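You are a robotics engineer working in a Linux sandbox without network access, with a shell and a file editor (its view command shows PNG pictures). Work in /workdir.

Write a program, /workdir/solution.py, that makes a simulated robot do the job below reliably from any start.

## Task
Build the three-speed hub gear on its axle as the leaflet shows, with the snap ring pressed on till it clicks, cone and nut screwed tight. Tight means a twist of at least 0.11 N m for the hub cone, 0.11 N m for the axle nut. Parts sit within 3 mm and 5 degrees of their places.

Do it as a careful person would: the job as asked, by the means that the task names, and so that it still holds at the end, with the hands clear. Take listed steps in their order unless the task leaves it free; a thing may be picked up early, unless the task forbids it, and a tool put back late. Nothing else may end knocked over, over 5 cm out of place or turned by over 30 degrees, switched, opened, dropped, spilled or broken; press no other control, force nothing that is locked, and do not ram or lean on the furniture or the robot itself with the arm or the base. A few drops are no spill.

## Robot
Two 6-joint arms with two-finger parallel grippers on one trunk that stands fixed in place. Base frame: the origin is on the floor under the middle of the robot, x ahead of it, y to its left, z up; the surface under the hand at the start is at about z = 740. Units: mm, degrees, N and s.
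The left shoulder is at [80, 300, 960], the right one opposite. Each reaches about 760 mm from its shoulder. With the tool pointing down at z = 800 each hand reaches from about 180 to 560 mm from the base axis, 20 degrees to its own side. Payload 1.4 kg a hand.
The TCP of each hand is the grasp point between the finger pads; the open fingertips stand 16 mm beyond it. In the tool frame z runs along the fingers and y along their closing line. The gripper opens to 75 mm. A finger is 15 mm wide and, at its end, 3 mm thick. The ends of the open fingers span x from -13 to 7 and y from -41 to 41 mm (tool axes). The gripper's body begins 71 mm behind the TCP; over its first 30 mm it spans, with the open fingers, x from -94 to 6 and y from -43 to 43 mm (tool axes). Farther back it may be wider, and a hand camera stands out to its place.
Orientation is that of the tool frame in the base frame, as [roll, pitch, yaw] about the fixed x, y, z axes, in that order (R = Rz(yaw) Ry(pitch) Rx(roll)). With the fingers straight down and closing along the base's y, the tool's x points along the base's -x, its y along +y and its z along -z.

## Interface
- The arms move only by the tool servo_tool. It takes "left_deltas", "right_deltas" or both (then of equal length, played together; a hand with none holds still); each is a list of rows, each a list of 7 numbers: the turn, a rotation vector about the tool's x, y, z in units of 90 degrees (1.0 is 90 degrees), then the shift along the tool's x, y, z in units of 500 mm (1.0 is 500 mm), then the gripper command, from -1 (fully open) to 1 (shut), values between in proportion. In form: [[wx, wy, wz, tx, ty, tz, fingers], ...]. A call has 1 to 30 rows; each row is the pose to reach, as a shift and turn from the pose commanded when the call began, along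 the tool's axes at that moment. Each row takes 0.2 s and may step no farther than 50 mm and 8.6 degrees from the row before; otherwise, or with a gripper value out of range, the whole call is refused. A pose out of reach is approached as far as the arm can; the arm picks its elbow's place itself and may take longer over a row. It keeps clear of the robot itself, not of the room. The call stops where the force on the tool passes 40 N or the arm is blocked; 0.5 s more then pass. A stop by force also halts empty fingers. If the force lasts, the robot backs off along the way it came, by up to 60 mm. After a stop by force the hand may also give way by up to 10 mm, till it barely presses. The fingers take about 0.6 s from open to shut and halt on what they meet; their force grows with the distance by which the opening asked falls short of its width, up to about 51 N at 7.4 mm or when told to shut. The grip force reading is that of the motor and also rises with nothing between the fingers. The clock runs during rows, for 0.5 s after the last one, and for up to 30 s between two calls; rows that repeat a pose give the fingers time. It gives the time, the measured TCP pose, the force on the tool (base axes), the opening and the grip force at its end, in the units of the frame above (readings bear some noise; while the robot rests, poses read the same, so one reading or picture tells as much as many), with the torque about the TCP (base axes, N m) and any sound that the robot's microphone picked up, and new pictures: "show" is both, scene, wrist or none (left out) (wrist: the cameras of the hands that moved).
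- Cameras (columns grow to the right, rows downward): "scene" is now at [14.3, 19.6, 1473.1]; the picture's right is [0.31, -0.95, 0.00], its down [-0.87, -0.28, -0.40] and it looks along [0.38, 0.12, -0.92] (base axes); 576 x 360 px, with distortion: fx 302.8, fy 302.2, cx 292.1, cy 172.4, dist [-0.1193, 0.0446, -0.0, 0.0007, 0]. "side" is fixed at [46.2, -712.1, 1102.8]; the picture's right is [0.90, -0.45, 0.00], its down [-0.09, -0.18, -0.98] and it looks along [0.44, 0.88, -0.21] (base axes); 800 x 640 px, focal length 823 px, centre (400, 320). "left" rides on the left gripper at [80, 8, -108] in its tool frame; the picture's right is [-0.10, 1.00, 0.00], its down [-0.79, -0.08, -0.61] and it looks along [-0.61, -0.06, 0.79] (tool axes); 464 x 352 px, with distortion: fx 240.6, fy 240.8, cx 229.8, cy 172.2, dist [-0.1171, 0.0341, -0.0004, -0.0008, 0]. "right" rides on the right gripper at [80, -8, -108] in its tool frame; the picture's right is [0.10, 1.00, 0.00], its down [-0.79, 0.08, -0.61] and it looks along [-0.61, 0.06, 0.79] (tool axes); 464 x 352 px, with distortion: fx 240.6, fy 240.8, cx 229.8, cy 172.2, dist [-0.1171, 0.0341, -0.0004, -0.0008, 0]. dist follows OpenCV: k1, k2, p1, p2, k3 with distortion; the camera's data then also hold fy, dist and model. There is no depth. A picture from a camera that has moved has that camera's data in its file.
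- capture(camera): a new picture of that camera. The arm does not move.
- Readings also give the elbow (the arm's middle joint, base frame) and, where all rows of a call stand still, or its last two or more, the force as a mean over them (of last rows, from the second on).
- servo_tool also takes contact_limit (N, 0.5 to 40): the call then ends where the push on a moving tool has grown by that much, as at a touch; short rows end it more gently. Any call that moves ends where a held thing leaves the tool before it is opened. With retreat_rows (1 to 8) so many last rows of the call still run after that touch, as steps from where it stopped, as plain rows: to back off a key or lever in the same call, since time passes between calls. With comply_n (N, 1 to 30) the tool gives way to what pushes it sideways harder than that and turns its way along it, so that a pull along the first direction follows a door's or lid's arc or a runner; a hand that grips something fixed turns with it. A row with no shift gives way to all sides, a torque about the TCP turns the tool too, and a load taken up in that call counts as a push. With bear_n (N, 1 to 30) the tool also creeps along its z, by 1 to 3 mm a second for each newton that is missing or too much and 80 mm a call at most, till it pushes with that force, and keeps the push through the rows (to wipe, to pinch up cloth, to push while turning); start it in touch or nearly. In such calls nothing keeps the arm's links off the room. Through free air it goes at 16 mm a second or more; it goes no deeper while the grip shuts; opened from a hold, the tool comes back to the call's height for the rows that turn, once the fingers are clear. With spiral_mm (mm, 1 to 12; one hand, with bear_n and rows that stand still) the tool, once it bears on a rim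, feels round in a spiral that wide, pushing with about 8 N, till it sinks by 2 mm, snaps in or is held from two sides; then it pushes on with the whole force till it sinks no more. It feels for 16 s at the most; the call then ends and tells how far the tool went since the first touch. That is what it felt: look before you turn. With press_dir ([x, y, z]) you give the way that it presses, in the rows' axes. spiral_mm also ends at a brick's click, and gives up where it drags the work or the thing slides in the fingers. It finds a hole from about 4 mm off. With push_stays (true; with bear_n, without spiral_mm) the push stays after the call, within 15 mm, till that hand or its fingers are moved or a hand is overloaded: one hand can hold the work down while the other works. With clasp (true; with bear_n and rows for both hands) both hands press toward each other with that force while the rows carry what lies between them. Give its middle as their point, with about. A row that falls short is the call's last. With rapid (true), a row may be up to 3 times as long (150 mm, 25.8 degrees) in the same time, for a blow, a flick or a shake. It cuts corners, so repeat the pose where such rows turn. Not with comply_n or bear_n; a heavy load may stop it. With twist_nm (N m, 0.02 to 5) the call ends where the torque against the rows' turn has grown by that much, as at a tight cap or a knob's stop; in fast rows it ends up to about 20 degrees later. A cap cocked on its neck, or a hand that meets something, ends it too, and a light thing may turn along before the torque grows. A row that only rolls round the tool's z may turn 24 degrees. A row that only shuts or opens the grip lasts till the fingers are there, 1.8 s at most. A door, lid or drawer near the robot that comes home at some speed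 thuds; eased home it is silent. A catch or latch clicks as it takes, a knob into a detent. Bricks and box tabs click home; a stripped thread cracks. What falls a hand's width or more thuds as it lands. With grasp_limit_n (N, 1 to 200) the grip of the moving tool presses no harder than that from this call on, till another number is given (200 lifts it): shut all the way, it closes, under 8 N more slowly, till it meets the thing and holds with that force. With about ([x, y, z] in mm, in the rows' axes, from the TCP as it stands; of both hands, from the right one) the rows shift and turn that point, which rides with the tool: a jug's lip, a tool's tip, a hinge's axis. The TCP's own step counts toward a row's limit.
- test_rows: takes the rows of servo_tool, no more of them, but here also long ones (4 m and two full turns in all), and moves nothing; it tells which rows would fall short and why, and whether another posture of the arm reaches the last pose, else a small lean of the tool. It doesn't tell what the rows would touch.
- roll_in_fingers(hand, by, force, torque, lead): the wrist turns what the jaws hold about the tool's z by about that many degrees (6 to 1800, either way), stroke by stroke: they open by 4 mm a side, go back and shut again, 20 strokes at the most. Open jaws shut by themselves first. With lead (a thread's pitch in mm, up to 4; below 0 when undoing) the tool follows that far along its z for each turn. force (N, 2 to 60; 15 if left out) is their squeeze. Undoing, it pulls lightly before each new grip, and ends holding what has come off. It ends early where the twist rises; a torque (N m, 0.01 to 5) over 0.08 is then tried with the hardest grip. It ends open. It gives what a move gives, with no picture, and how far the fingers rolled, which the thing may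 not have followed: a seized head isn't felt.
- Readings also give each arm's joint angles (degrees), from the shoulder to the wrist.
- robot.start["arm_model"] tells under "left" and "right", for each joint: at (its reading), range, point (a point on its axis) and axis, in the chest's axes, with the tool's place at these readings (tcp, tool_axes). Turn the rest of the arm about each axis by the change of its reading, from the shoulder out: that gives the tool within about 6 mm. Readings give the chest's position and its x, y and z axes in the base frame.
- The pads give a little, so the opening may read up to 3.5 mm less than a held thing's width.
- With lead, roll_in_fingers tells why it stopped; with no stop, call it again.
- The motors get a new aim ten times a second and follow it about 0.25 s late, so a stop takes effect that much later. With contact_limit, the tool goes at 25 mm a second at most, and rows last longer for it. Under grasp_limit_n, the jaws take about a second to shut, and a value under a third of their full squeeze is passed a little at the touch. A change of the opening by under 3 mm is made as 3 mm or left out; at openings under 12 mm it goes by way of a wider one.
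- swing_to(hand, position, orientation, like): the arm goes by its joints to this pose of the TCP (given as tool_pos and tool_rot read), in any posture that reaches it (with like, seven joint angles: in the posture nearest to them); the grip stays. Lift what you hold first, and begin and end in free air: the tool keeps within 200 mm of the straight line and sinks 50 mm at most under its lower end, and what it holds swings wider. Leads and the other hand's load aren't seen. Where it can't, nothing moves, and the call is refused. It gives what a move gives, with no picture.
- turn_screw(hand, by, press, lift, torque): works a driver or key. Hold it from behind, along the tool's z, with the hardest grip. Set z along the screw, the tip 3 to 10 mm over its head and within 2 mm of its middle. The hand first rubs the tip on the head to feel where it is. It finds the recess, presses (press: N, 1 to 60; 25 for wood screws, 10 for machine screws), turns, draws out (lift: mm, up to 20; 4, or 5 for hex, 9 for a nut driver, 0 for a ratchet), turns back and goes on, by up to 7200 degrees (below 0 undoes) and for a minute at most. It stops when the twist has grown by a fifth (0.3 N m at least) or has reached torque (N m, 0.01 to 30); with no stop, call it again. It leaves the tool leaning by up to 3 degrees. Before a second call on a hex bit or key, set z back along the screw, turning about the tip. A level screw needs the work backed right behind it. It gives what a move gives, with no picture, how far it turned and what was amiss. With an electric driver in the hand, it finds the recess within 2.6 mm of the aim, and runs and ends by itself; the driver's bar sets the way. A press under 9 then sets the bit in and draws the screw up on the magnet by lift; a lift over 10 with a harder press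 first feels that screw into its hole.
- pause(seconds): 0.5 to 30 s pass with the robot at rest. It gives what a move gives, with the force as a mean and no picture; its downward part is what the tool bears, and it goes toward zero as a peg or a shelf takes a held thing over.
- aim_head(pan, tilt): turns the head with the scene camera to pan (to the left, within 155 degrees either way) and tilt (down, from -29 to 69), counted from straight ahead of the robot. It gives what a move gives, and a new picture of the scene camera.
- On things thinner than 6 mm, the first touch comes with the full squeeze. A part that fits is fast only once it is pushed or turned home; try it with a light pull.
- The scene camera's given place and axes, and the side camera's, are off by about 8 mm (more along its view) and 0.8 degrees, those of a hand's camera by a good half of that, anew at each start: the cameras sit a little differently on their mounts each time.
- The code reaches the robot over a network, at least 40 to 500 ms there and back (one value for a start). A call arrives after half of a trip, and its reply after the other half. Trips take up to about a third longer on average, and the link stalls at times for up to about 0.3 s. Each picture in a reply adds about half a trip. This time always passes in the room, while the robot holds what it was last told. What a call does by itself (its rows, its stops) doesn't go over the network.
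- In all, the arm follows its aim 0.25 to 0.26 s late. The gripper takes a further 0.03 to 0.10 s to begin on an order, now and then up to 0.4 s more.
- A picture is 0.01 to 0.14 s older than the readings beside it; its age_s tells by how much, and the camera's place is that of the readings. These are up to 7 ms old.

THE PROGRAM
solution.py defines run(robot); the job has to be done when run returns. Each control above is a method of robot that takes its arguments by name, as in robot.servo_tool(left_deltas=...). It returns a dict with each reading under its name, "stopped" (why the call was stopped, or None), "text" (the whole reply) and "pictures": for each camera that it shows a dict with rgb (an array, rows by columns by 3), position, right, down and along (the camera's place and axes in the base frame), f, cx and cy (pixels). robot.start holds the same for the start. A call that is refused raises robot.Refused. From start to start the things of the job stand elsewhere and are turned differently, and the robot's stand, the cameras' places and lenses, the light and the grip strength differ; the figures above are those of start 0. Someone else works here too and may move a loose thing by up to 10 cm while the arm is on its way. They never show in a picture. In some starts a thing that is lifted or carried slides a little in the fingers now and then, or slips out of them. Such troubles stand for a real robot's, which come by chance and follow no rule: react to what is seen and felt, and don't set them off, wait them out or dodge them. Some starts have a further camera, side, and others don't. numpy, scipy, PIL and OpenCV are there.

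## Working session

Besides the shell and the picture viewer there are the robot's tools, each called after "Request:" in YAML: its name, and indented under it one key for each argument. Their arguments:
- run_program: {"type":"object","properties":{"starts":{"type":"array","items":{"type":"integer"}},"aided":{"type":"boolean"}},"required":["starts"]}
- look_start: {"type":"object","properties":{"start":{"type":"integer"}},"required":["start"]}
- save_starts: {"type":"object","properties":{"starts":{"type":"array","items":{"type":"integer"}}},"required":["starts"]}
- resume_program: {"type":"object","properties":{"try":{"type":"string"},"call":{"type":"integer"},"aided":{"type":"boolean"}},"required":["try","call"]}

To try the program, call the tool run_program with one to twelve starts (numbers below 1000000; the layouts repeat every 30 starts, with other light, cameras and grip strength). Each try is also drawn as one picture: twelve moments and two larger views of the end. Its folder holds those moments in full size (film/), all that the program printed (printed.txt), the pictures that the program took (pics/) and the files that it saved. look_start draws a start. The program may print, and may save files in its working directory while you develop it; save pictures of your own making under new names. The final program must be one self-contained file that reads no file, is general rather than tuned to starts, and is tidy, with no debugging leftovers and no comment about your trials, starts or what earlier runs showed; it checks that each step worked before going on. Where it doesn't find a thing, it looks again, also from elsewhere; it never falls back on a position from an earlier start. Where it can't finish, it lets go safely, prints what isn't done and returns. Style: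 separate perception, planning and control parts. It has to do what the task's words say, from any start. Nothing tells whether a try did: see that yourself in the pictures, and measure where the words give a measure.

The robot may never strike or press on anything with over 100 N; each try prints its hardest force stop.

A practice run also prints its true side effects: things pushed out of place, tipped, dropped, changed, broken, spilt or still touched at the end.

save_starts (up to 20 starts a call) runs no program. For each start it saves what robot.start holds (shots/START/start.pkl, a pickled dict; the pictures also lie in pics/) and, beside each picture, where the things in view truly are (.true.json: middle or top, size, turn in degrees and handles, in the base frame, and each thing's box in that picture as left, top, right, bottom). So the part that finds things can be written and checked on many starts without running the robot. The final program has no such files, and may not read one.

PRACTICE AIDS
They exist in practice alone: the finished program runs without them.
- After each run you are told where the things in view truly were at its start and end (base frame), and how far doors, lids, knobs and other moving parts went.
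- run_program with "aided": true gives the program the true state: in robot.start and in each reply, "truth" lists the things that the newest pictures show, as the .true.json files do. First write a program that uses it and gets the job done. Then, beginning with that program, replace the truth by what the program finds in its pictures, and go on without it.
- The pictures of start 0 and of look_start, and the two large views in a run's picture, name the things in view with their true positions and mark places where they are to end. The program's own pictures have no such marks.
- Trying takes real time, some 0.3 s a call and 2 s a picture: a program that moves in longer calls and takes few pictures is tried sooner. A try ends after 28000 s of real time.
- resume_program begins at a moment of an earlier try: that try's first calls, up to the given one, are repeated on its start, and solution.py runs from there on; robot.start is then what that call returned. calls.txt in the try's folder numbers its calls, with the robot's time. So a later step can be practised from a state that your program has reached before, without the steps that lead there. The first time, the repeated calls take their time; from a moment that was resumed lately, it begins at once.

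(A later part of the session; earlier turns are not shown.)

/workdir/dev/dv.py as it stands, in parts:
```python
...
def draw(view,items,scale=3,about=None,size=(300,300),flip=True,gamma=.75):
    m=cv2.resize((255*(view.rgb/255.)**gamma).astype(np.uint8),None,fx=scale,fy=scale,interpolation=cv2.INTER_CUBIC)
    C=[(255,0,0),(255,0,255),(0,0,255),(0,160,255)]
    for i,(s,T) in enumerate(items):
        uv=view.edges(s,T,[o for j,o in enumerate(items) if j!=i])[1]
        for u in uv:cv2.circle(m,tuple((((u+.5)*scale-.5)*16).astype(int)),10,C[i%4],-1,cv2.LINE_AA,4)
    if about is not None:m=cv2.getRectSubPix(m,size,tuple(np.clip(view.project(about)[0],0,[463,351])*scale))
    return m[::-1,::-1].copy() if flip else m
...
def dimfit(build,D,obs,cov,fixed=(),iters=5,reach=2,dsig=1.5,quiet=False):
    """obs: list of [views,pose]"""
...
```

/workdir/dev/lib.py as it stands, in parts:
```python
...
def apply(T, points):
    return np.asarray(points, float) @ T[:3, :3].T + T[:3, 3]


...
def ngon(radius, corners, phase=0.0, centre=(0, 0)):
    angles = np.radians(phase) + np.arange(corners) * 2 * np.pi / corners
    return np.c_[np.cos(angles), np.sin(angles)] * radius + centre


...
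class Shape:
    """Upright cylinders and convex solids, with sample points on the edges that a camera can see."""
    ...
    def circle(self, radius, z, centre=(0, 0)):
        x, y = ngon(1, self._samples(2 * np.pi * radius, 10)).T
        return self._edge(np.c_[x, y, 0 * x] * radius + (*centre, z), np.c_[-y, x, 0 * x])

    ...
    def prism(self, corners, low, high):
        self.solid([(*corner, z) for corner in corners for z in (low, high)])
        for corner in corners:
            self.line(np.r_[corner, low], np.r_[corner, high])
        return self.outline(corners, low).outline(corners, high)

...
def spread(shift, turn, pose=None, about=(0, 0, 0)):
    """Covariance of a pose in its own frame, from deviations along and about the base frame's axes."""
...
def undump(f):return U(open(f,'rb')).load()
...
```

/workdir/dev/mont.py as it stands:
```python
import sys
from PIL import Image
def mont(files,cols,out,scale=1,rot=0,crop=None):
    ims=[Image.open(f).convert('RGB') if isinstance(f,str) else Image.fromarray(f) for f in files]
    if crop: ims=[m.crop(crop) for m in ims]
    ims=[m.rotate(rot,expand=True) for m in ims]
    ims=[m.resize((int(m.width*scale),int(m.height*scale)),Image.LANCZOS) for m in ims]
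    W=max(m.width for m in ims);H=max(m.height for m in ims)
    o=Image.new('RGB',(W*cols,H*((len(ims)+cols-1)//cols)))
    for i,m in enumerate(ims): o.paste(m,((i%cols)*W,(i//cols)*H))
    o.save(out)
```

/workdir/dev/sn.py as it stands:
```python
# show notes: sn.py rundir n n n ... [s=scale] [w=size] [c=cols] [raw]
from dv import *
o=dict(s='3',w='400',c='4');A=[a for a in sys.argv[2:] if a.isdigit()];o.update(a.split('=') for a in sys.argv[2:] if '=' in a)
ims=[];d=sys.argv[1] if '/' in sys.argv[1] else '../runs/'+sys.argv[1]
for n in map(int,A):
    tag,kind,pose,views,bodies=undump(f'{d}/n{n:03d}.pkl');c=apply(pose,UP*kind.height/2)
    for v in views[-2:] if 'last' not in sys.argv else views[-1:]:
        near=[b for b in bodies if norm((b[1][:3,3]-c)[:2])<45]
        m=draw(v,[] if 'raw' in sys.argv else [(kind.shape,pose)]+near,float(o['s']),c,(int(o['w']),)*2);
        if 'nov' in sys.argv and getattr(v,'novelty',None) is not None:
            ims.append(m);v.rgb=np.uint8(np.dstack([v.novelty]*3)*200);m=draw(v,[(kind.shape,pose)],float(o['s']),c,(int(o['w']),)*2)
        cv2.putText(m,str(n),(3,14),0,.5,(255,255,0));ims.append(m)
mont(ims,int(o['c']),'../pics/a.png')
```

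View /workdir/runs/055_start0/film.png

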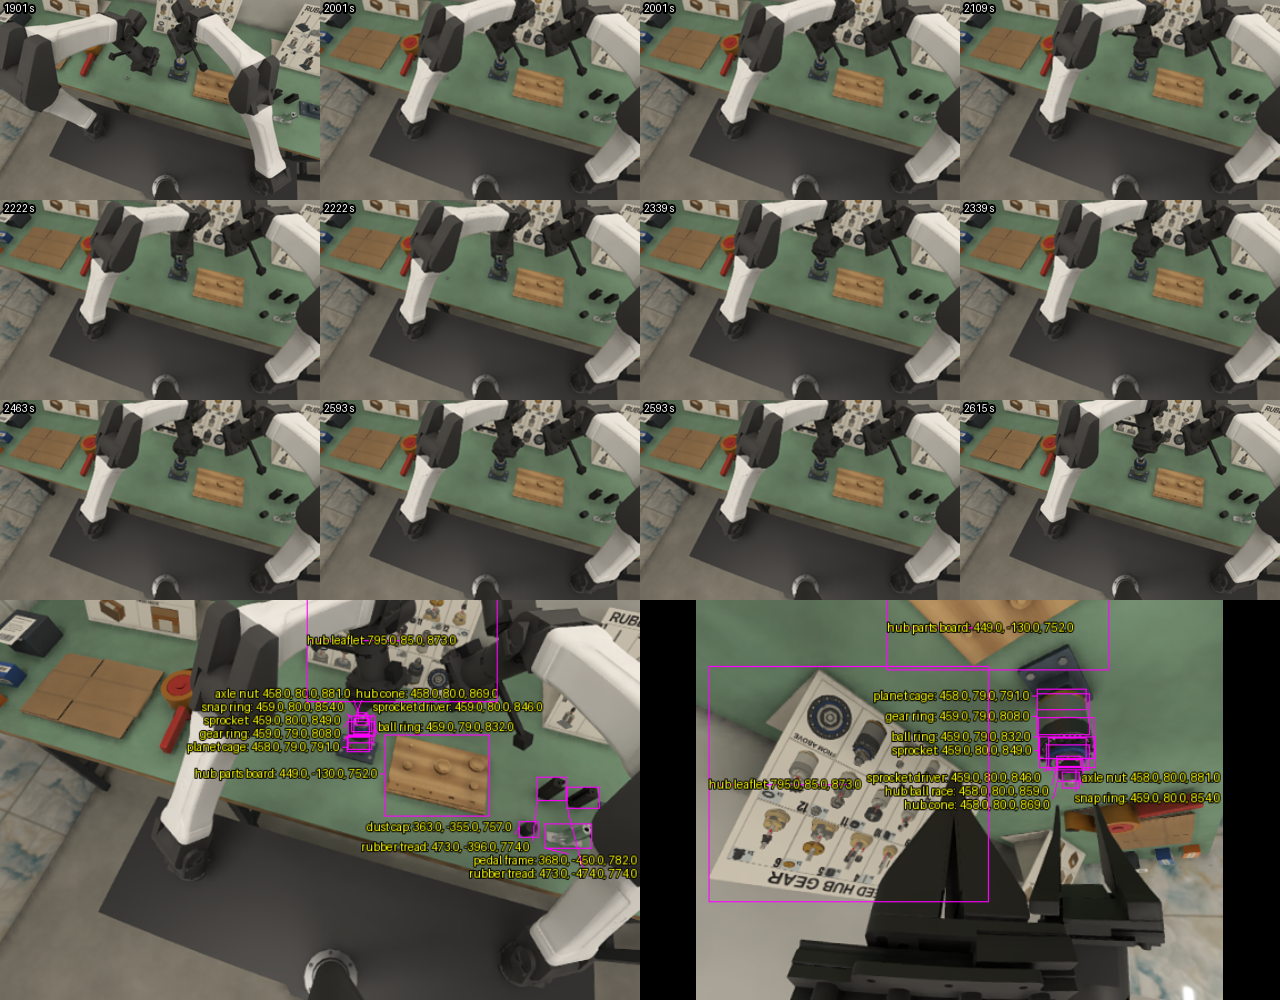

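```bash
cd /workdir/dev; cat t10.py; sed -n 1,80p dv.py | cut -c1-220; rm -f ../pics/a.png; python sn.py ../runs/055_start0 170 173 178 s=6 w=60
```

```text
from dv import *
def cone(g):return Shape(1).cylinder(g.r,0,g.f,rims=(True,False)).cylinder(g.R,g.f,g.H).circle(g.b,g.H)
ims=[];obs=[]
for n in (158,159,160,161):
    tag,kind,pose,views,bodies=undump(f'../runs/051_start0/n{n:03d}.pkl');obs+=[[views,pose]]
    for v in views:v.blockers=v.blockers
D,obs,sh=dimfit(cone,dict(r=9.6,f=2.6,R=11.7,H=13,b=4.45),obs,spread((1,1,1),(.7,.7,3)),(),8,2)
for o in obs[0],obs[-1]:
    for v in o[0]:ims.append(draw(v,[(sh,o[1])],7 if v is o[0][0] else 9,apply(o[1],[0,0,6]),(420,360),gamma=.5))
tag,kind,pose,views,bodies=undump(f'../runs/051_start0/n157.pkl')
for v in views:ims.append(draw(v,[(kind.shape,pose)],8,apply(pose,[0,0,6]),(420,360),gamma=.5))
print([v.pose[:3,3]-pose[:3,3] for v in views])
mont(ims,4,'../pics/a.png')
from lib import *
import pickle,glob,sys,json
from mont import mont
from scipy.spatial import cKDTree
np.set_printoptions(precision=2,suppress=True,linewidth=200)
def campose(p):
    u,_,v=np.linalg.svd(np.array([p['right'],p['down'],p['along']],float).T);return frame(p['position'],u@v)
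def toolpose(r,s): return frame(r[s+'_tool_pos'],Rotation.from_euler('xyz',r[s+'_tool_rot'],degrees=True).as_matrix())
def draw(view,items,scale=3,about=None,size=(300,300),flip=True,gamma=.75):
    m=cv2.resize((255*(view.rgb/255.)**gamma).astype(np.uint8),None,fx=scale,fy=scale,interpolation=cv2.INTER_CUBIC)
    C=[(255,0,0),(255,0,255),(0,0,255),(0,160,255)]
    for i,(s,T) in enumerate(items):
        uv=view.edges(s,T,[o for j,o in enumerate(items) if j!=i])[1]
        for u in uv:cv2.circle(m,tuple((((u+.5)*scale-.5)*16).astype(int)),10,C[i%4],-1,cv2.LINE_AA,4)
    if about is not None:m=cv2.getRectSubPix(m,size,tuple(np.clip(view.project(about)[0],0,[463,351])*scale))
    return m[::-1,::-1].copy() if flip else m
class Frozen:
    def __init__(s):s.c=[];s.i=None
    def __enter__(s):
        s.old=Shape._samples
        def f(sh,L,m):
            if s.i is None:s.c.append(s.old(sh,L,m));return s.c[-1]
            s.i+=1;return s.c[s.i-1]
        Shape._samples=f;return s
    def __exit__(s,*a):Shape._samples=s.old
def dimfit(build,D,obs,cov,fixed=(),iters=5,reach=2,dsig=1.5,quiet=False):
    """obs: list of [views,pose]"""
    D=dict(D);keys=[k for k in D if k not in fixed];obs=[list(o) for o in obs];ns=lambda d:type('d',(),d)
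    for it in range(iters):
        with Frozen() as F:
            sh=build(ns(D));alt=[]
            for k in keys:F.i=0;alt.append(build(ns({**D,k:D[k]+.02})))
        A=np.eye(len(keys))/dsig**2;b=np.zeros(len(keys));rs=[];sc=[]
        for o in obs:
            for v in o[0]:v.slack=.01
            f=fit(sh,o[1],cov,o[0],(),(reach+1,reach));T=o[1]=f.pose;sc.append(f.score);R=[]
            for v in o[0]:
                P,uv,n,w=v.edges(sh,T)
                if len(P)==0:continue
                off,g=v.seek(uv,n,reach);eye=(inv(T)@v.pose)[:3,3];allp=sh.edges(eye)[0]
                idx=cKDTree(allp).query(P)[1]
                K=np.array([((v.project(apply(T,a.edges(eye)[0][idx]))-uv)*n).sum(1)/.02 for a in alt]).T
                R.append(np.c_[-off,w*g/(1+(off/(reach/2.5))**2)**2,v.gradients(T,P,n),K])
            if not R:continue
            R=np.concatenate(R);r,w,J,K=R[:,0],R[:,1],R[:,2:8],R[:,8:]
            Hi=np.linalg.inv(J.T@(J*w[:,None])+np.linalg.inv(cov));B=K.T@(J*w[:,None])
            A+=K.T@(K*w[:,None])-B@Hi@B.T;b+=K.T@(w*r)-B@Hi@(J.T@(w*r));rs.append(np.sqrt((w*r*r).sum()/(w.sum()+1e-9)))
        for k,x in zip(keys,-np.linalg.solve(A,b)):D[k]+=x
    if not quiet:print('rms',np.mean(rs).round(2),'score',np.mean(sc).round(2),'dict('+','.join(f'{k}={v:.2f}' for k,v in D.items())+')')
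    return D,obs,build(ns(D))
def offline(f):
    st,L=pickle.load(open(f,'rb'));B={}
    for s in('left','right'):
        B[s]=Body(Chain(st['arm_model'][s],np.array(st['chest position'])),inv(toolpose(st,s))@campose(st['pictures'][s]));m=B[s].mount
        sc=B[s].find_mount([l[4] for l in L if l[1]==s and l[0]=='sweep'][:12:2],75);B[s].mscore=sc
    def mk():
        V=[]
        for tag,s,po,r,pic in L:
            o='left' if s=='right' else 'right'
            v=HandView(pic,Stance(B[s],Posture(*po),r[s+'_opening']),Stance(B[o],Posture(B[o].chain.joints(toolpose(r,o)),np.zeros(6)),r[o+'_opening']));v.tag=tag;V.append(v)
        return V
    return st,B,mk
def truth(n):
    T={}
    for f in glob.glob(f'/workdir/shots/{n}/pics/*.true.json'):
        for t in json.load(open(f))['things']:T[t['name'],tuple(t['centre'])]=t
    return list(T.values())
```

```bash
cd /workdir/dev; cat > t10.py <<'E'
from dv import *
def nut(g):return Shape(1).prism(ngon(g.R,6),0,g.H).circle(g.b,g.H)
ims=[];obs=[]
for n in (171,172,175,176,177,178):
    tag,kind,pose,views,bodies=undump(f'../runs/055_start0/n{n:03d}.pkl');obs+=[[views,pose]]
D,obs,sh=dimfit(nut,dict(R=9.63,H=8.8,b=4.95),obs,spread((1,1,1),(.7,.7,3)),(),8,2)
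for o in obs[0],obs[1],obs[-1]:
    for v in o[0]:ims.append(draw(v,[(sh,o[1])],8 if v is o[0][0] else 12,apply(o[1],[0,0,4]),(420,360),gamma=.7))
tag,kind,pose,views,bodies=undump(f'../runs/055_start0/n170.pkl')
for v in views[1::2]:ims.append(draw(v,[(kind.shape,pose)],8,apply(pose,[0,0,4]),(420,360),gamma=.7))
mont(ims,4,'../pics/a.png')
E
rm -f ../pics/a.png; python t10.py
```

```text
rms 0.31 score 0.69 dict(R=9.86,H=8.58,b=5.21)
```

View /workdir/pics/a.png

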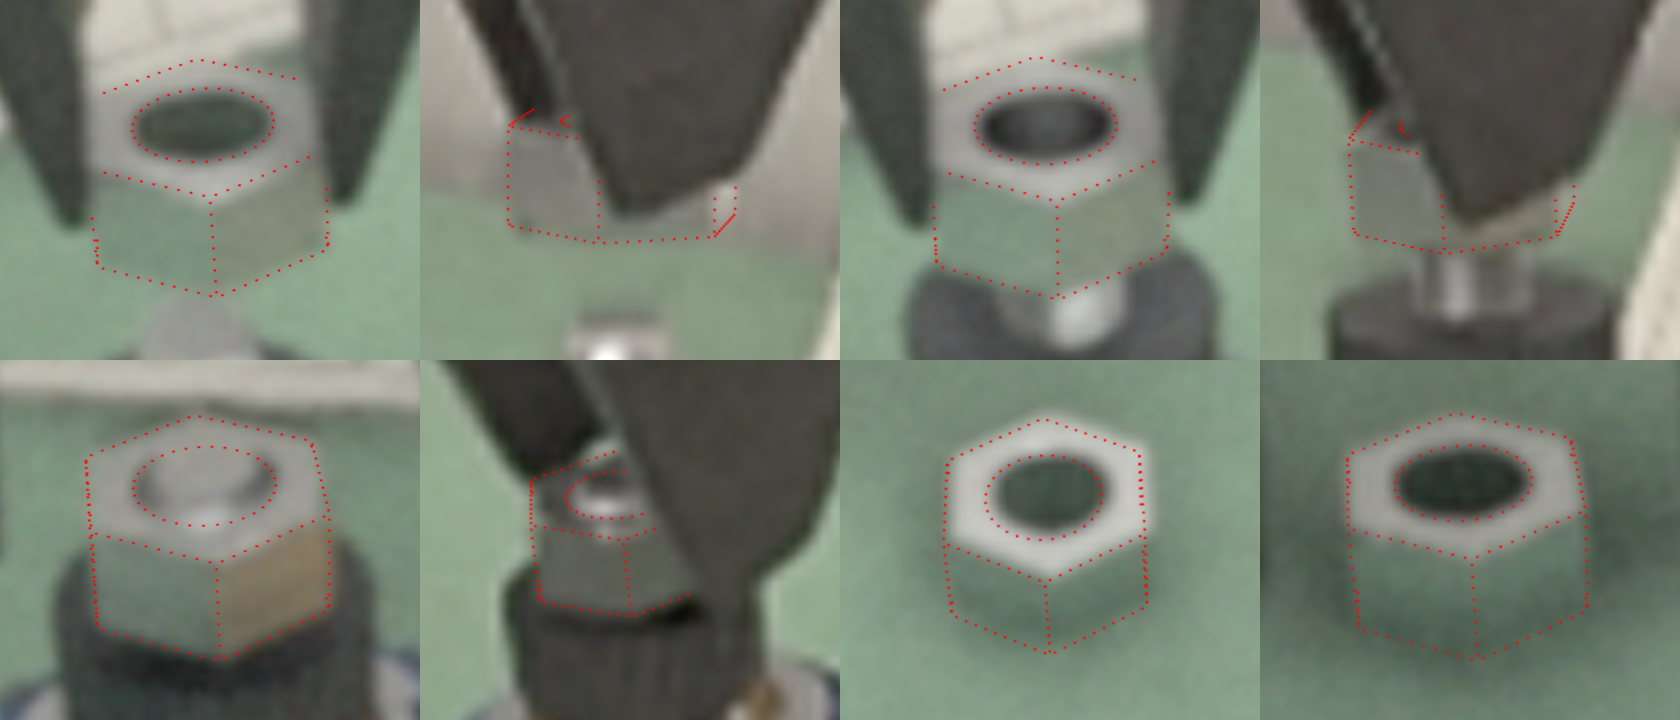

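```bash
cd /workdir; cat src/47_finding.py src/48_survey.py src/42_colour.py src/32_models.py
```

```text
# ---------------------------------------------------------------------------
# Perception: finding things on the bench
# ---------------------------------------------------------------------------

def enclosing(points):
    """Middle, length, width and heading of the least rectangle round points on the bench."""
    middle, (length, width), yaw = cv2.minAreaRect(points[:, :2].astype(np.float32))
    return (np.r_[middle, TABLE], length, width, yaw) if length > width else (np.r_[middle, TABLE], width, length, yaw + 90)


def sight(view, shape, pose, doubt, others=()):
    """Fits a large shape to one view whose camera may be off by doubt millimetres at the shape."""
    distance = norm(pose[:3, 3] - view.pose[:3, 3])
    if doubt > 2:
        pose = slid(view, pose, match(view, shape, pose, doubt * view.focal[0] / distance, others)[0])
    view.slack = 0.01
    reaches = (6, 5, 4, 3, 2, 2) if doubt > 2 else (3, 2, 2)
    return fit(shape, pose, spread(doubt, doubt / 4), [view], others, reaches)


def is_steel_blue(contrast):
    return (contrast[..., 1] > 0.13) & (contrast[..., 1] > contrast[..., 0] + 0.03) & (contrast[..., 2] < -0.15)


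def is_wood(contrast):
    return (contrast[..., 0] > 0.25) & (contrast[..., 1] < 0.05)


def find_fixture(views):
    """The view and the fit that show best the fixture on which most views agree."""
    found = []
    for view in views:
        for pixels in blobs(is_steel_blue(view.contrast) & view.clear, 300):
            middle, length, width, yaw = enclosing(view.on_level(pixels[::5], TABLE + 7))
            if 70 < length < 145 and 45 < width < 115:
                guesses = [upright(middle, yaw + turn) for turn in range(0, 180, 10)]
                guess = max(guesses, key=lambda pose: match(view, FIXTURE, pose, 12, step=3)[1])
                found.append((view, sight(view, FIXTURE, guess, 12)))
    merits = np.array([max(0, one.score - 0.6) * one.samples for _, one in found])
    if not merits.any():
        raise Setback("the axle was not found")
    places = np.array([one.pose[:2, 3] for _, one in found])
    agreed = (np.linalg.norm(places[:, None] - places, axis=2) < 60) @ merits
    return found[np.argmax(merits * (agreed > 0.6 * agreed.max()))]


class Grid:
    """Cells that cover the bench within the arms' reach."""

    STEP = 4.0
    CELLS = np.stack(np.meshgrid(np.arange(60, 860, STEP), np.arange(-760, 760, STEP), indexing="ij"), -1)

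    @classmethod
    def votes(cls, views, masks, z):
        """For each cell at the level z, how many views have it in their mask, and how many see it at all."""
        coarse = cv2.resize(cls.CELLS, None, fx=0.2, fy=0.2, interpolation=cv2.INTER_AREA)
        points = np.c_[coarse.reshape(-1, 2), np.full(coarse.size // 2, z)]
        counts = np.zeros((*cls.CELLS.shape[:2], 2))
        for view, mask in zip(views, masks):
            seen = apply(inv(view.pose), points)
            pixels = np.where(seen[:, 2:] > 0.45 * np.linalg.norm(seen, axis=1)[:, None], view.pixels(seen), -1e4)
            pixels = cv2.resize(pixels.reshape(coarse.shape), cls.CELLS.shape[1::-1])
            both = np.dstack([mask & view.clear, view.clear]).astype(np.float32)
            counts += sample(both, pixels) * view.inside(pixels)[..., None]
        return counts[..., 0], counts[..., 1]

    @classmethod
    def points(cls, pixels):
        return cls.CELLS[pixels[:, 1], pixels[:, 0]]


def find_tray(views, shape):
    """The pose of the wooden tray that holds this job's flat parts."""
    wood, seen = Grid.votes(views, [is_wood(view.contrast) for view in views], TABLE + 10)
    best, pose = 0.0, None
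    for cells in blobs(cv2.morphologyEx(np.uint8(wood > 0.5 * seen + 0.3), cv2.MORPH_OPEN, np.ones((5, 5))), 1200):
        middle, length, width, yaw = enclosing(Grid.points(cells))
        if length < 330 and width < 260:
            near = sorted(views, key=lambda view: -len(view.edges(TRAY, upright(middle, yaw + 90))[0]))[:4]
            for guess in upright(middle, yaw + 90), upright(middle, yaw - 90):
                for one in (sight(view, shape, guess, 15) for view in near):
                    if one.score * one.samples > best and one.score > 0.3:
                        best, pose = one.score * one.samples, upright((*one.pose[:2, 3], TABLE), yaw_of(one.pose))
    if pose is None:
        raise Setback("the tray was not found")
    return pose


def calibrate_on(calibration, views, landmark, shape, doubts, least):
    """Adds the sightings of a landmark to the calibration, view by view."""
    left = list(views)
    for doubt in doubts:
        for view in list(left):
            place = calibration.places[landmark]
            if len(view.update().edges(shape, place)[0]) > 120:
                found = sight(view, shape, place, doubt)
                if found.score > least and found.samples > 100:
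                    calibration.add(view, landmark, found)
                    calibration.solve(2, settled=doubt < 10)
                    left.remove(view)
    for view in views:
        view.update()


def calibrate(bodies, views):
    """Finds the fixture and the tray, and with them the arms' errors."""
    calibration, tray = Calibration(bodies), loaded_tray()
    first, found = find_fixture(views)
    calibration.add(first, FIXTURE, found)
    calibration.solve(settled=False)
    calibrate_on(calibration, [view for view in views if view is not first], FIXTURE, FIXTURE, (40, 25), 0.62)
    calibration.places[TRAY] = find_tray([view.update() for view in views], tray)
    calibrate_on(calibration, views, TRAY, tray, (12,), 0.45)
    for landmark, shape, least in (FIXTURE, FIXTURE, 0.6), (TRAY, tray, 0.45):
        calibration.sightings = [one for one in calibration.sightings if one.landmark is not landmark]
        calibrate_on(calibration, views, landmark, shape, (5,), least)
    return calibration


class Part:
    def __init__(self, kind, pose):
        self.kind, self.pose = kind, pose
        self.carrier = None

    @property
    def middle(self):
        return apply(self.pose, UP * self.kind.height / 2)

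    @property
    def body(self):
        return self.kind.shape, self.pose

    @property
    def carriers(self):
        return [] if self.carrier is None else [self.carrier, *self.carrier.carriers]

    @property
    def lying(self):
        return bool(tilt_of(self.pose) > 45)


def laid(kind, spot, azimuth):
    """The pose of a part that lies on a spot with its top toward the azimuth."""
    return upright(spot, azimuth + 90) @ frame(UP * LYING[kind], rot((90, 0, 0))) @ frame(-UP * kind.height / 2)


def settled(kind, pose):
    """The pose in which a part comes to rest that is let go on the bench."""
    spot = np.r_[apply(pose, UP * kind.height / 2)[:2], TABLE]
    return upright(spot, yaw_of(pose)) if tilt_of(pose) < 45 else laid(kind, spot, heading(pose[:3, 2]))


def resting_poses(kind, spot):
    """The ways in which a part may rest on a spot."""
    poses = [upright(spot, yaw) for yaw in np.arange(0, kind.period if kind.period and not kind.marks else 1, 22.5)]
    return poses + [laid(kind, spot, azimuth) for azimuth in np.arange(0, 180, 22.5) if kind in LYING]


def colour_match(colour, contrast):
    """How well (0 to 1) the mean tints of a patch suit a colour."""
    red, blue, light = contrast
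    margins = {BRASS: [-0.22 - blue], BLUE: [blue - red - 0.2],
               DARK: [-0.3 - light, 0.24 - blue + red, blue + 0.2], SILVER: [light + 0.45, 0.24 - blue + red, blue + 0.15]}
    return float(np.clip(0.65 + 4 * min(margins[colour]), 0.1, 1))


class Backdrop:
    """A view in which the bench, the bare tray and the fixture's plate count as background."""

    def __init__(self, view, fixture, tray, known):
        self.view = view
        self.foreign = np.clip(2.2 * stands_out(view.contrast) - 0.8, 0, 1)
        self.free = view.clear & ~silhouette(view, [*known, (FIXTURE_FITTINGS, fixture), (TRAY_FITTINGS, tray)], 3)
        for base, scale in ((TRAY, tray), (0.25, 0.5, 9)), ((FIXTURE_PLATE, fixture), (0.3, 0.3, 1.2)):
            cover = silhouette(view, [base], 1) & self.free
            if cover.sum() > 100:
                usual = np.median(view.contrast[cover], axis=0)
                unlike = np.clip(2 * np.linalg.norm((view.contrast - usual) / scale, axis=2) - 1, 0, 1)
                self.foreign = np.where(cover, np.minimum(unlike, self.foreign), self.foreign)
                self.free &= ~cover | (cv2.erode(np.uint8(cover), np.ones((5, 5))) > 0) | (view.contrast[..., 2] < -0.8)

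    def shows(self, point):
        pixel = self.view.project(point)[0]
        return (self.view.inside(pixel, 8) and sample(np.uint8(self.free) * 255, pixel + ngon(4, 6)[None]).mean() > 110
                and not PEDESTAL.hides(point[None], self.view.pose[:3, 3], 5)[0])

    def likeness(self, kind, pose):
        """How well (0 to 1) a part explains the patch that it covers."""
        left, top = np.maximum(self.view.project(pose[:3, 3])[0].astype(int) - 110, 0)
        window = np.s_[top:top + 220, left:left + 220]
        inside = np.float32(silhouette(self.view, [(kind.shape, pose)])[window])
        near = (cv2.dilate(inside, np.ones((7, 7))) > 0) & self.free[window]
        if (inside * near).sum() < max(4, 0.5 * inside.sum()):
            return 0.0
        seen, expected = self.foreign[window][near], cv2.GaussianBlur(inside, (0, 0), 0.7)[near]
        missing = np.maximum(expected - seen, 0).sum() * (0.25 if kind.colour == SILVER else 1)
        shared = np.minimum(seen, expected)
        overlap = shared.sum() / (seen.sum() + missing + 1e-6)
        tint = shared ** 3 @ self.view.contrast[window][near] / ((shared ** 3).sum() + 1e-6)
        return overlap ** 2 * colour_match(kind.colour, tint)

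    def patches(self):
        """The small foreign patches: their middle pixels, their widths as angles, and their tints."""
        for pixels in blobs((self.foreign > 0.6) & self.free, 7):
            ground = self.view.on_level(pixels, TABLE)
            ahead = ground.mean(0) - self.view.pose[:3, 3]
            depth, width = np.ptp(ground @ rot(UP * heading(ahead)), axis=0)[:2]
            if width < 90 and depth < 150 and norm(ahead) < 640:
                yield pixels.mean(0), width / norm(ahead), self.view.contrast[pixels[:, 1], pixels[:, 0]].mean(0)


def support(spot, fixture, tray):
    """The height of what a part on the spot would stand on."""
    for shape, pose, height in (TRAY, tray, 16), (TRAY, tray, 10), (FIXTURE_PLATE, fixture, 7.25):
        point = np.r_[apply(inv(pose), spot)[:2], height - 0.5]
        if shape.hides(point[None], point + 100 * UP + 1e-3, 0)[0]:
            return TABLE + height
    return TABLE


def spots(kind, patches, fixture, tray):
    """Where patches of a kind's size and colour lie on the bench."""
    seeds = []
    for view, (pixel, angle, tint) in patches:
        level = support(view.on_level(pixel, TABLE + 9 + kind.shows_at)[0], fixture, tray)
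        spot = view.on_level(pixel, level + kind.shows_at)[0]
        distance = norm(spot - view.pose[:3, 3])
        if -5 - 0.3 * kind.radius < angle * distance / 2 - kind.radius < 6 and colour_match(kind.colour, tint) > 0.25:
            seeds.append([*spot[:2], level, 1 / distance])
    seeds = np.reshape(seeds, (-1, 4))
    while len(seeds):
        close = np.linalg.norm(seeds[:, None, :2] - seeds[:, :2], axis=2) < 9 + 0.4 * kind.radius
        members = close[np.argmax(close @ seeds[:, 3])]
        yield np.median(seeds[members, :3], axis=0)
        seeds = seeds[~members]


def identify(kind, spot, backdrops):
    """How well a part of the kind, resting near the spot, suits the nearest views, and that part."""
    backdrops = sorted(backdrops, key=lambda one: norm(one.view.pose[:3, 3] - spot))
    near = list(itertools.islice((one for one in backdrops if one.shows(spot + kind.shows_at * UP)), 4))
    if not near:
        return 0.0, None
    poses = resting_poses(kind, spot)
    spans = [(6 + 0.2 * kind.radius) * one.view.focal[0] / norm(one.view.pose[:3, 3] - spot) for one in near]
    shifts = [[match(one.view, kind.shape, pose, span, step=1) for one, span in zip(near, spans)] for pose in poses]
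    best = np.argmax([sum(merit for _, merit in one) for one in shifts])
    scores, places = [], []
    for one, (shift, _) in zip(near, shifts[best]):
        one.view.slack, start = 0.01, slid(one.view, poses[best], shift)
        found = fit(kind.shape, start, spread((2, 2, 0.1), (0.1, 0.1, 8), start), [one.view], reaches=(2, 2))
        scores.append(one.likeness(kind, found.pose) * found.score)
        places.append(found.pose[:3, 3])
    pose = frame(np.average(places, 0, np.square(scores) + 1e-9), poses[best][:3, :3])
    return sum(sorted(scores)[-3:]) / (min(3, len(scores)) + 0.3), Part(kind, pose)


def within_reach(point):
    return min(norm(point[:2] - (60, side)) for side in (300, -300)) < 720 and abs(point[1]) < 680


def find_parts(views, wanted, fixture, tray, known):
    """The likeliest parts of the wanted kinds, each with its score."""
    backdrops = [Backdrop(view, fixture, tray, known) for view in views]
    patches = [(one.view, patch) for one in backdrops for patch in one.patches()]
    guesses = [identify(kind, spot, backdrops) for kind in wanted
               for spot in spots(kind, patches, fixture, tray) if within_reach(spot)]
    chosen = []
    for score, part in sorted(guesses, key=lambda guess: -guess[0]):
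        if (score > 0.08 and sum(other.kind is part.kind for _, other in chosen) < wanted[part.kind] and
                all(norm((part.middle - other.middle)[:2]) > 0.7 * (part.kind.radius + other.kind.radius) for _, other in chosen)):
            chosen.append((score, part))
    return chosen, guesses


def find_clutter(views, known):
    """Points on the outside of whatever else stands on the bench, and the cells that lie well within the bare bench."""
    foreign = [(stands_out(view.contrast) > 0.5) & ~silhouette(view, known, 5) for view in views]
    votes, seen = Grid.votes(views, foreign, TABLE)
    bench = cv2.morphologyEx(np.uint8(seen - votes > 0.7 * seen + 0.4), cv2.MORPH_OPEN, np.ones((7, 7)))
    standing = cv2.fillConvexPoly(np.zeros_like(bench), cv2.convexHull(cv2.findNonZero(bench)), 1)
    standing = cv2.erode(standing, np.ones((7, 7)), borderValue=0) & np.uint8(votes > 0.9)
    points = []
    for z in np.arange(TABLE + 4, TABLE + 260, 10):
        votes, seen = Grid.votes(views, foreign, z) if z < TABLE + 160 else (votes, seen)
        above = cv2.morphologyEx(standing & np.uint8(seen - votes < 0.6 + 0.1 * seen), cv2.MORPH_OPEN, np.ones((2, 2)))
        outside = (standing > cv2.erode(above, np.ones((3, 3)))) & (z > TABLE + 4)
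        points.append(np.c_[Grid.CELLS[outside], np.full(outside.sum(), z)])
        standing = above
    return np.concatenate(points), Grid.CELLS[::7, ::7][cv2.erode(bench, np.ones((21, 21)))[::7, ::7] > 0]


class Bench:
    """What is known of the things on the bench."""

    def __init__(self, calibration):
        self.calibration = calibration
        self.fixture, self.tray = calibration.places[FIXTURE], calibration.places[TRAY]
        self.on_tray = [Part(kind, self.tray @ pose) for kind, pose in ON_TRAY]
        self.loose, self.built = [], [Part(AXLE, self.fixture)]
        self.clutter, self.bare = np.zeros((0, 3)), np.zeros((0, 2))

    @property
    def axle(self):
        return self.fixture[:3, 3]

    def bodies(self, without=()):
        return [(TRAY, self.tray)] + [part.body for part in self.on_tray + self.loose + self.built if part not in without]

    def riders(self, carrier):
        """The parts that turn with a part on the axle."""
        return [part for part in self.built if carrier in part.carriers]

    def move(self, part, pose):
        motion = pose @ inv(part.pose)
        for one in part, *self.riders(part):
            one.pose = motion @ one.pose

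    def sites(self, step):
        """The places of a step that are still empty."""
        sites = [Site(step, carrier, offset) for carrier in self.built if carrier.kind is step.carrier for offset in step.offsets]
        return [site for site in sites if all(norm((part.pose - site.seat())[:2, 3]) > 8 for part in self.built if part.kind is step.kind)]

    def take_stock(self, views):
        """Finds the loose parts that are not yet built in, and the clutter."""
        wanted = collections.Counter(LOOSE) - collections.Counter(part.kind for part in self.built)
        known = [part.body for part in self.on_tray + self.built[1:]]
        self.loose = [part for _, part in find_parts(views, wanted, self.fixture, self.tray, known)[0]]
        self.clutter, self.bare = find_clutter(views, self.bodies())


def tints(rgb):
    """Log ratios of red and of blue to green, and the log of green."""
    logs = np.log(cv2.GaussianBlur(rgb.astype(np.float32), (0, 0), 0.8) + 8)
    return np.dstack([logs[..., 0] - logs[..., 1], logs[..., 2] - logs[..., 1], logs[..., 1]])


def contrast_to_bench(rgb):
    """The tints of a picture less those of the green bench round about."""
    tint = tints(rgb)
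    green = (tint[..., :2].max(2) < -0.02) & (tint[..., :2].sum(2) < -0.17) & (tint[..., 2] > 4.3)
    if green.sum() < 500:
        return tint - np.float32([-0.2, -0.17, 4.95])
    usual = np.median(tint[green], axis=0)
    plain = (np.abs(tint - usual) < (0.09, 0.09, 0.6)).all(2).astype(np.float32)[..., None]
    small = cv2.resize(np.dstack([tint * plain, plain]), None, fx=0.125, fy=0.125, interpolation=cv2.INTER_AREA)
    small = cv2.GaussianBlur(small, (0, 0), 2.5) + np.r_[usual, 1].astype(np.float32) * 0.002
    return tint - cv2.resize(small[..., :3] / small[..., 3:], rgb.shape[1::-1])


def stands_out(contrast):
    """How surely (0 to 1) each pixel shows something other than the bench."""
    hue = np.hypot(contrast[..., 0], contrast[..., 1])
    return np.clip(np.maximum(hue / 0.26, np.abs(contrast[..., 2] + 0.1) / 0.8), 0, 1)


def silhouette(view, things, grow=0):
    """Mask of the pixels that the shapes cover."""
    mask = np.zeros(view.rgb.shape[:2], np.uint8)
    for shape, pose in things:
        for corners in shape.hulls:
            seen = apply(inv(view.pose) @ pose, corners)
            seen = seen[(seen[:, 2] > 5) & (np.abs(seen[:, :2]).max(1) < 2.5 * seen[:, 2])]
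            if len(seen) > 2:
                cv2.fillConvexPoly(mask, cv2.convexHull((view.pixels(seen) * 16).round().astype(np.int32)), 1, shift=4)
    return cv2.dilate(mask, np.ones((2 * grow + 1,) * 2, np.uint8)) > 0


def blobs(mask, least):
    """The pixels of each patch of a mask."""
    count, labels, stats, _ = cv2.connectedComponentsWithStats(mask.astype(np.uint8))
    for label in range(1, count):
        left, top, width, height, area = stats[label]
        if area >= least:
            yield np.argwhere(labels[top:top + height, left:left + width] == label)[:, ::-1] + (left, top)


def mirrored(points, opening):
    """Points of one finger (y counted from its pad), placed on both fingers."""
    return [(np.array(points, float) + (0, opening / 2, 0)) * (1, side, 1) for side in (1, -1)]


def finger_outline(opening):
    """The edges of the fingers that the hand's own camera sees."""
    shape = Shape(2)
    for chain in ([(4.87, 0, 16.45), (4.87, 3.34, 16.45), (5.57, 7.77, -11.25), (5.51, 23.16, -48)],
                  [(5.58, 3.36, -50), (4.87, 0, 16.45), (-5.98, 0, 14.33), (-20.68, 0.5, 0),
                   (-40.42, 1.86, -22), (-56.06, 2.78, -40)]):
        for points in mirrored(chain, opening):
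            for start, end in zip(points, points[1:]):
                shape.line(start, end)
    return shape


def box(x, y, z):
    return list(itertools.product(x, y, z))


@functools.lru_cache(maxsize=None)
def hand_shape(opening, with_camera=True):
    """The gripper's bodies in the tool frame."""
    sections = [[(front, inner, z), (front, outer, z), (back, rear, z), (back, inner, z)] for z, front, back, inner, outer, rear in
                ((16.9, 5.24, -5.37, 0, 3.34, 2.72), (-11.25, 5.53, -30.8, 1.3, 7.77, 8.38), (-48, 5.54, -66.1, 3.3, 23.2, 22.4))]
    shape = Outline(2)
    for corners in (sections[0] + sections[1], sections[1] + sections[2], box((-92, 6), (3, 24), (-70, -48))):
        for finger in mirrored(corners, opening):
            shape.solid(finger)
    for tip, middle, root in zip(*(mirrored(section, opening) for section in sections)):
        for start, end in (*zip(tip, np.roll(tip, 1, 0)), *zip(tip, middle), *zip(middle, (middle + root) / 2)):
            shape.line(start, end)
    shape.solid(box((-94, 6), (-45, 45), (-130, -56)))
    if with_camera:
        shape.solid(apply(frame((80, 0, -108), rot((0, -37.7, 0))), box((-22, 22), (-30, 30), (-27, 1))))
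        shape.solid(box((-25, 90), (-25, 25), (-140, -115))).solid(box((-78, 35), (-35, 35), (-205, -130)))
    return shape


FINGERTIP = np.array([(5.24, 0, 16.9), (-5.37, 0, 16.9)])
PEDESTAL = Shape().solid(box((-160, 162), (-418, 418), (845, 895)))
FIXTURE = (Shape(2.5).prism(rectangle(64, 96), 0, 7.25).prism(rectangle(39.5, 39.5), 7.25, 28.2)
           .cylinder(12.76, 28.2, 40.8).cylinder(8.6, 40.8, 59).cylinder(8.57, 59, 69.6, rims=(False, True))
           .cylinder(4.67, 69.6, 145, rims=(False, False)).circle(3.66, 146.7))
FIXTURE_PLATE = Shape().solid(box((-32, 32), (-48, 48), (0, 7.25)))
FIXTURE_FITTINGS = Shape().solid(box((-18, 18), (-18, 18), (7, 28))).cylinder(12, 28, 70).cylinder(4.7, 70, 147)
for bolt in rectangle(40.1, 74.3):
    FIXTURE.circle(4.9, 11.45, bolt)
    FIXTURE_FITTINGS.cylinder(4.9, 7.25, 11.45, bolt)
```

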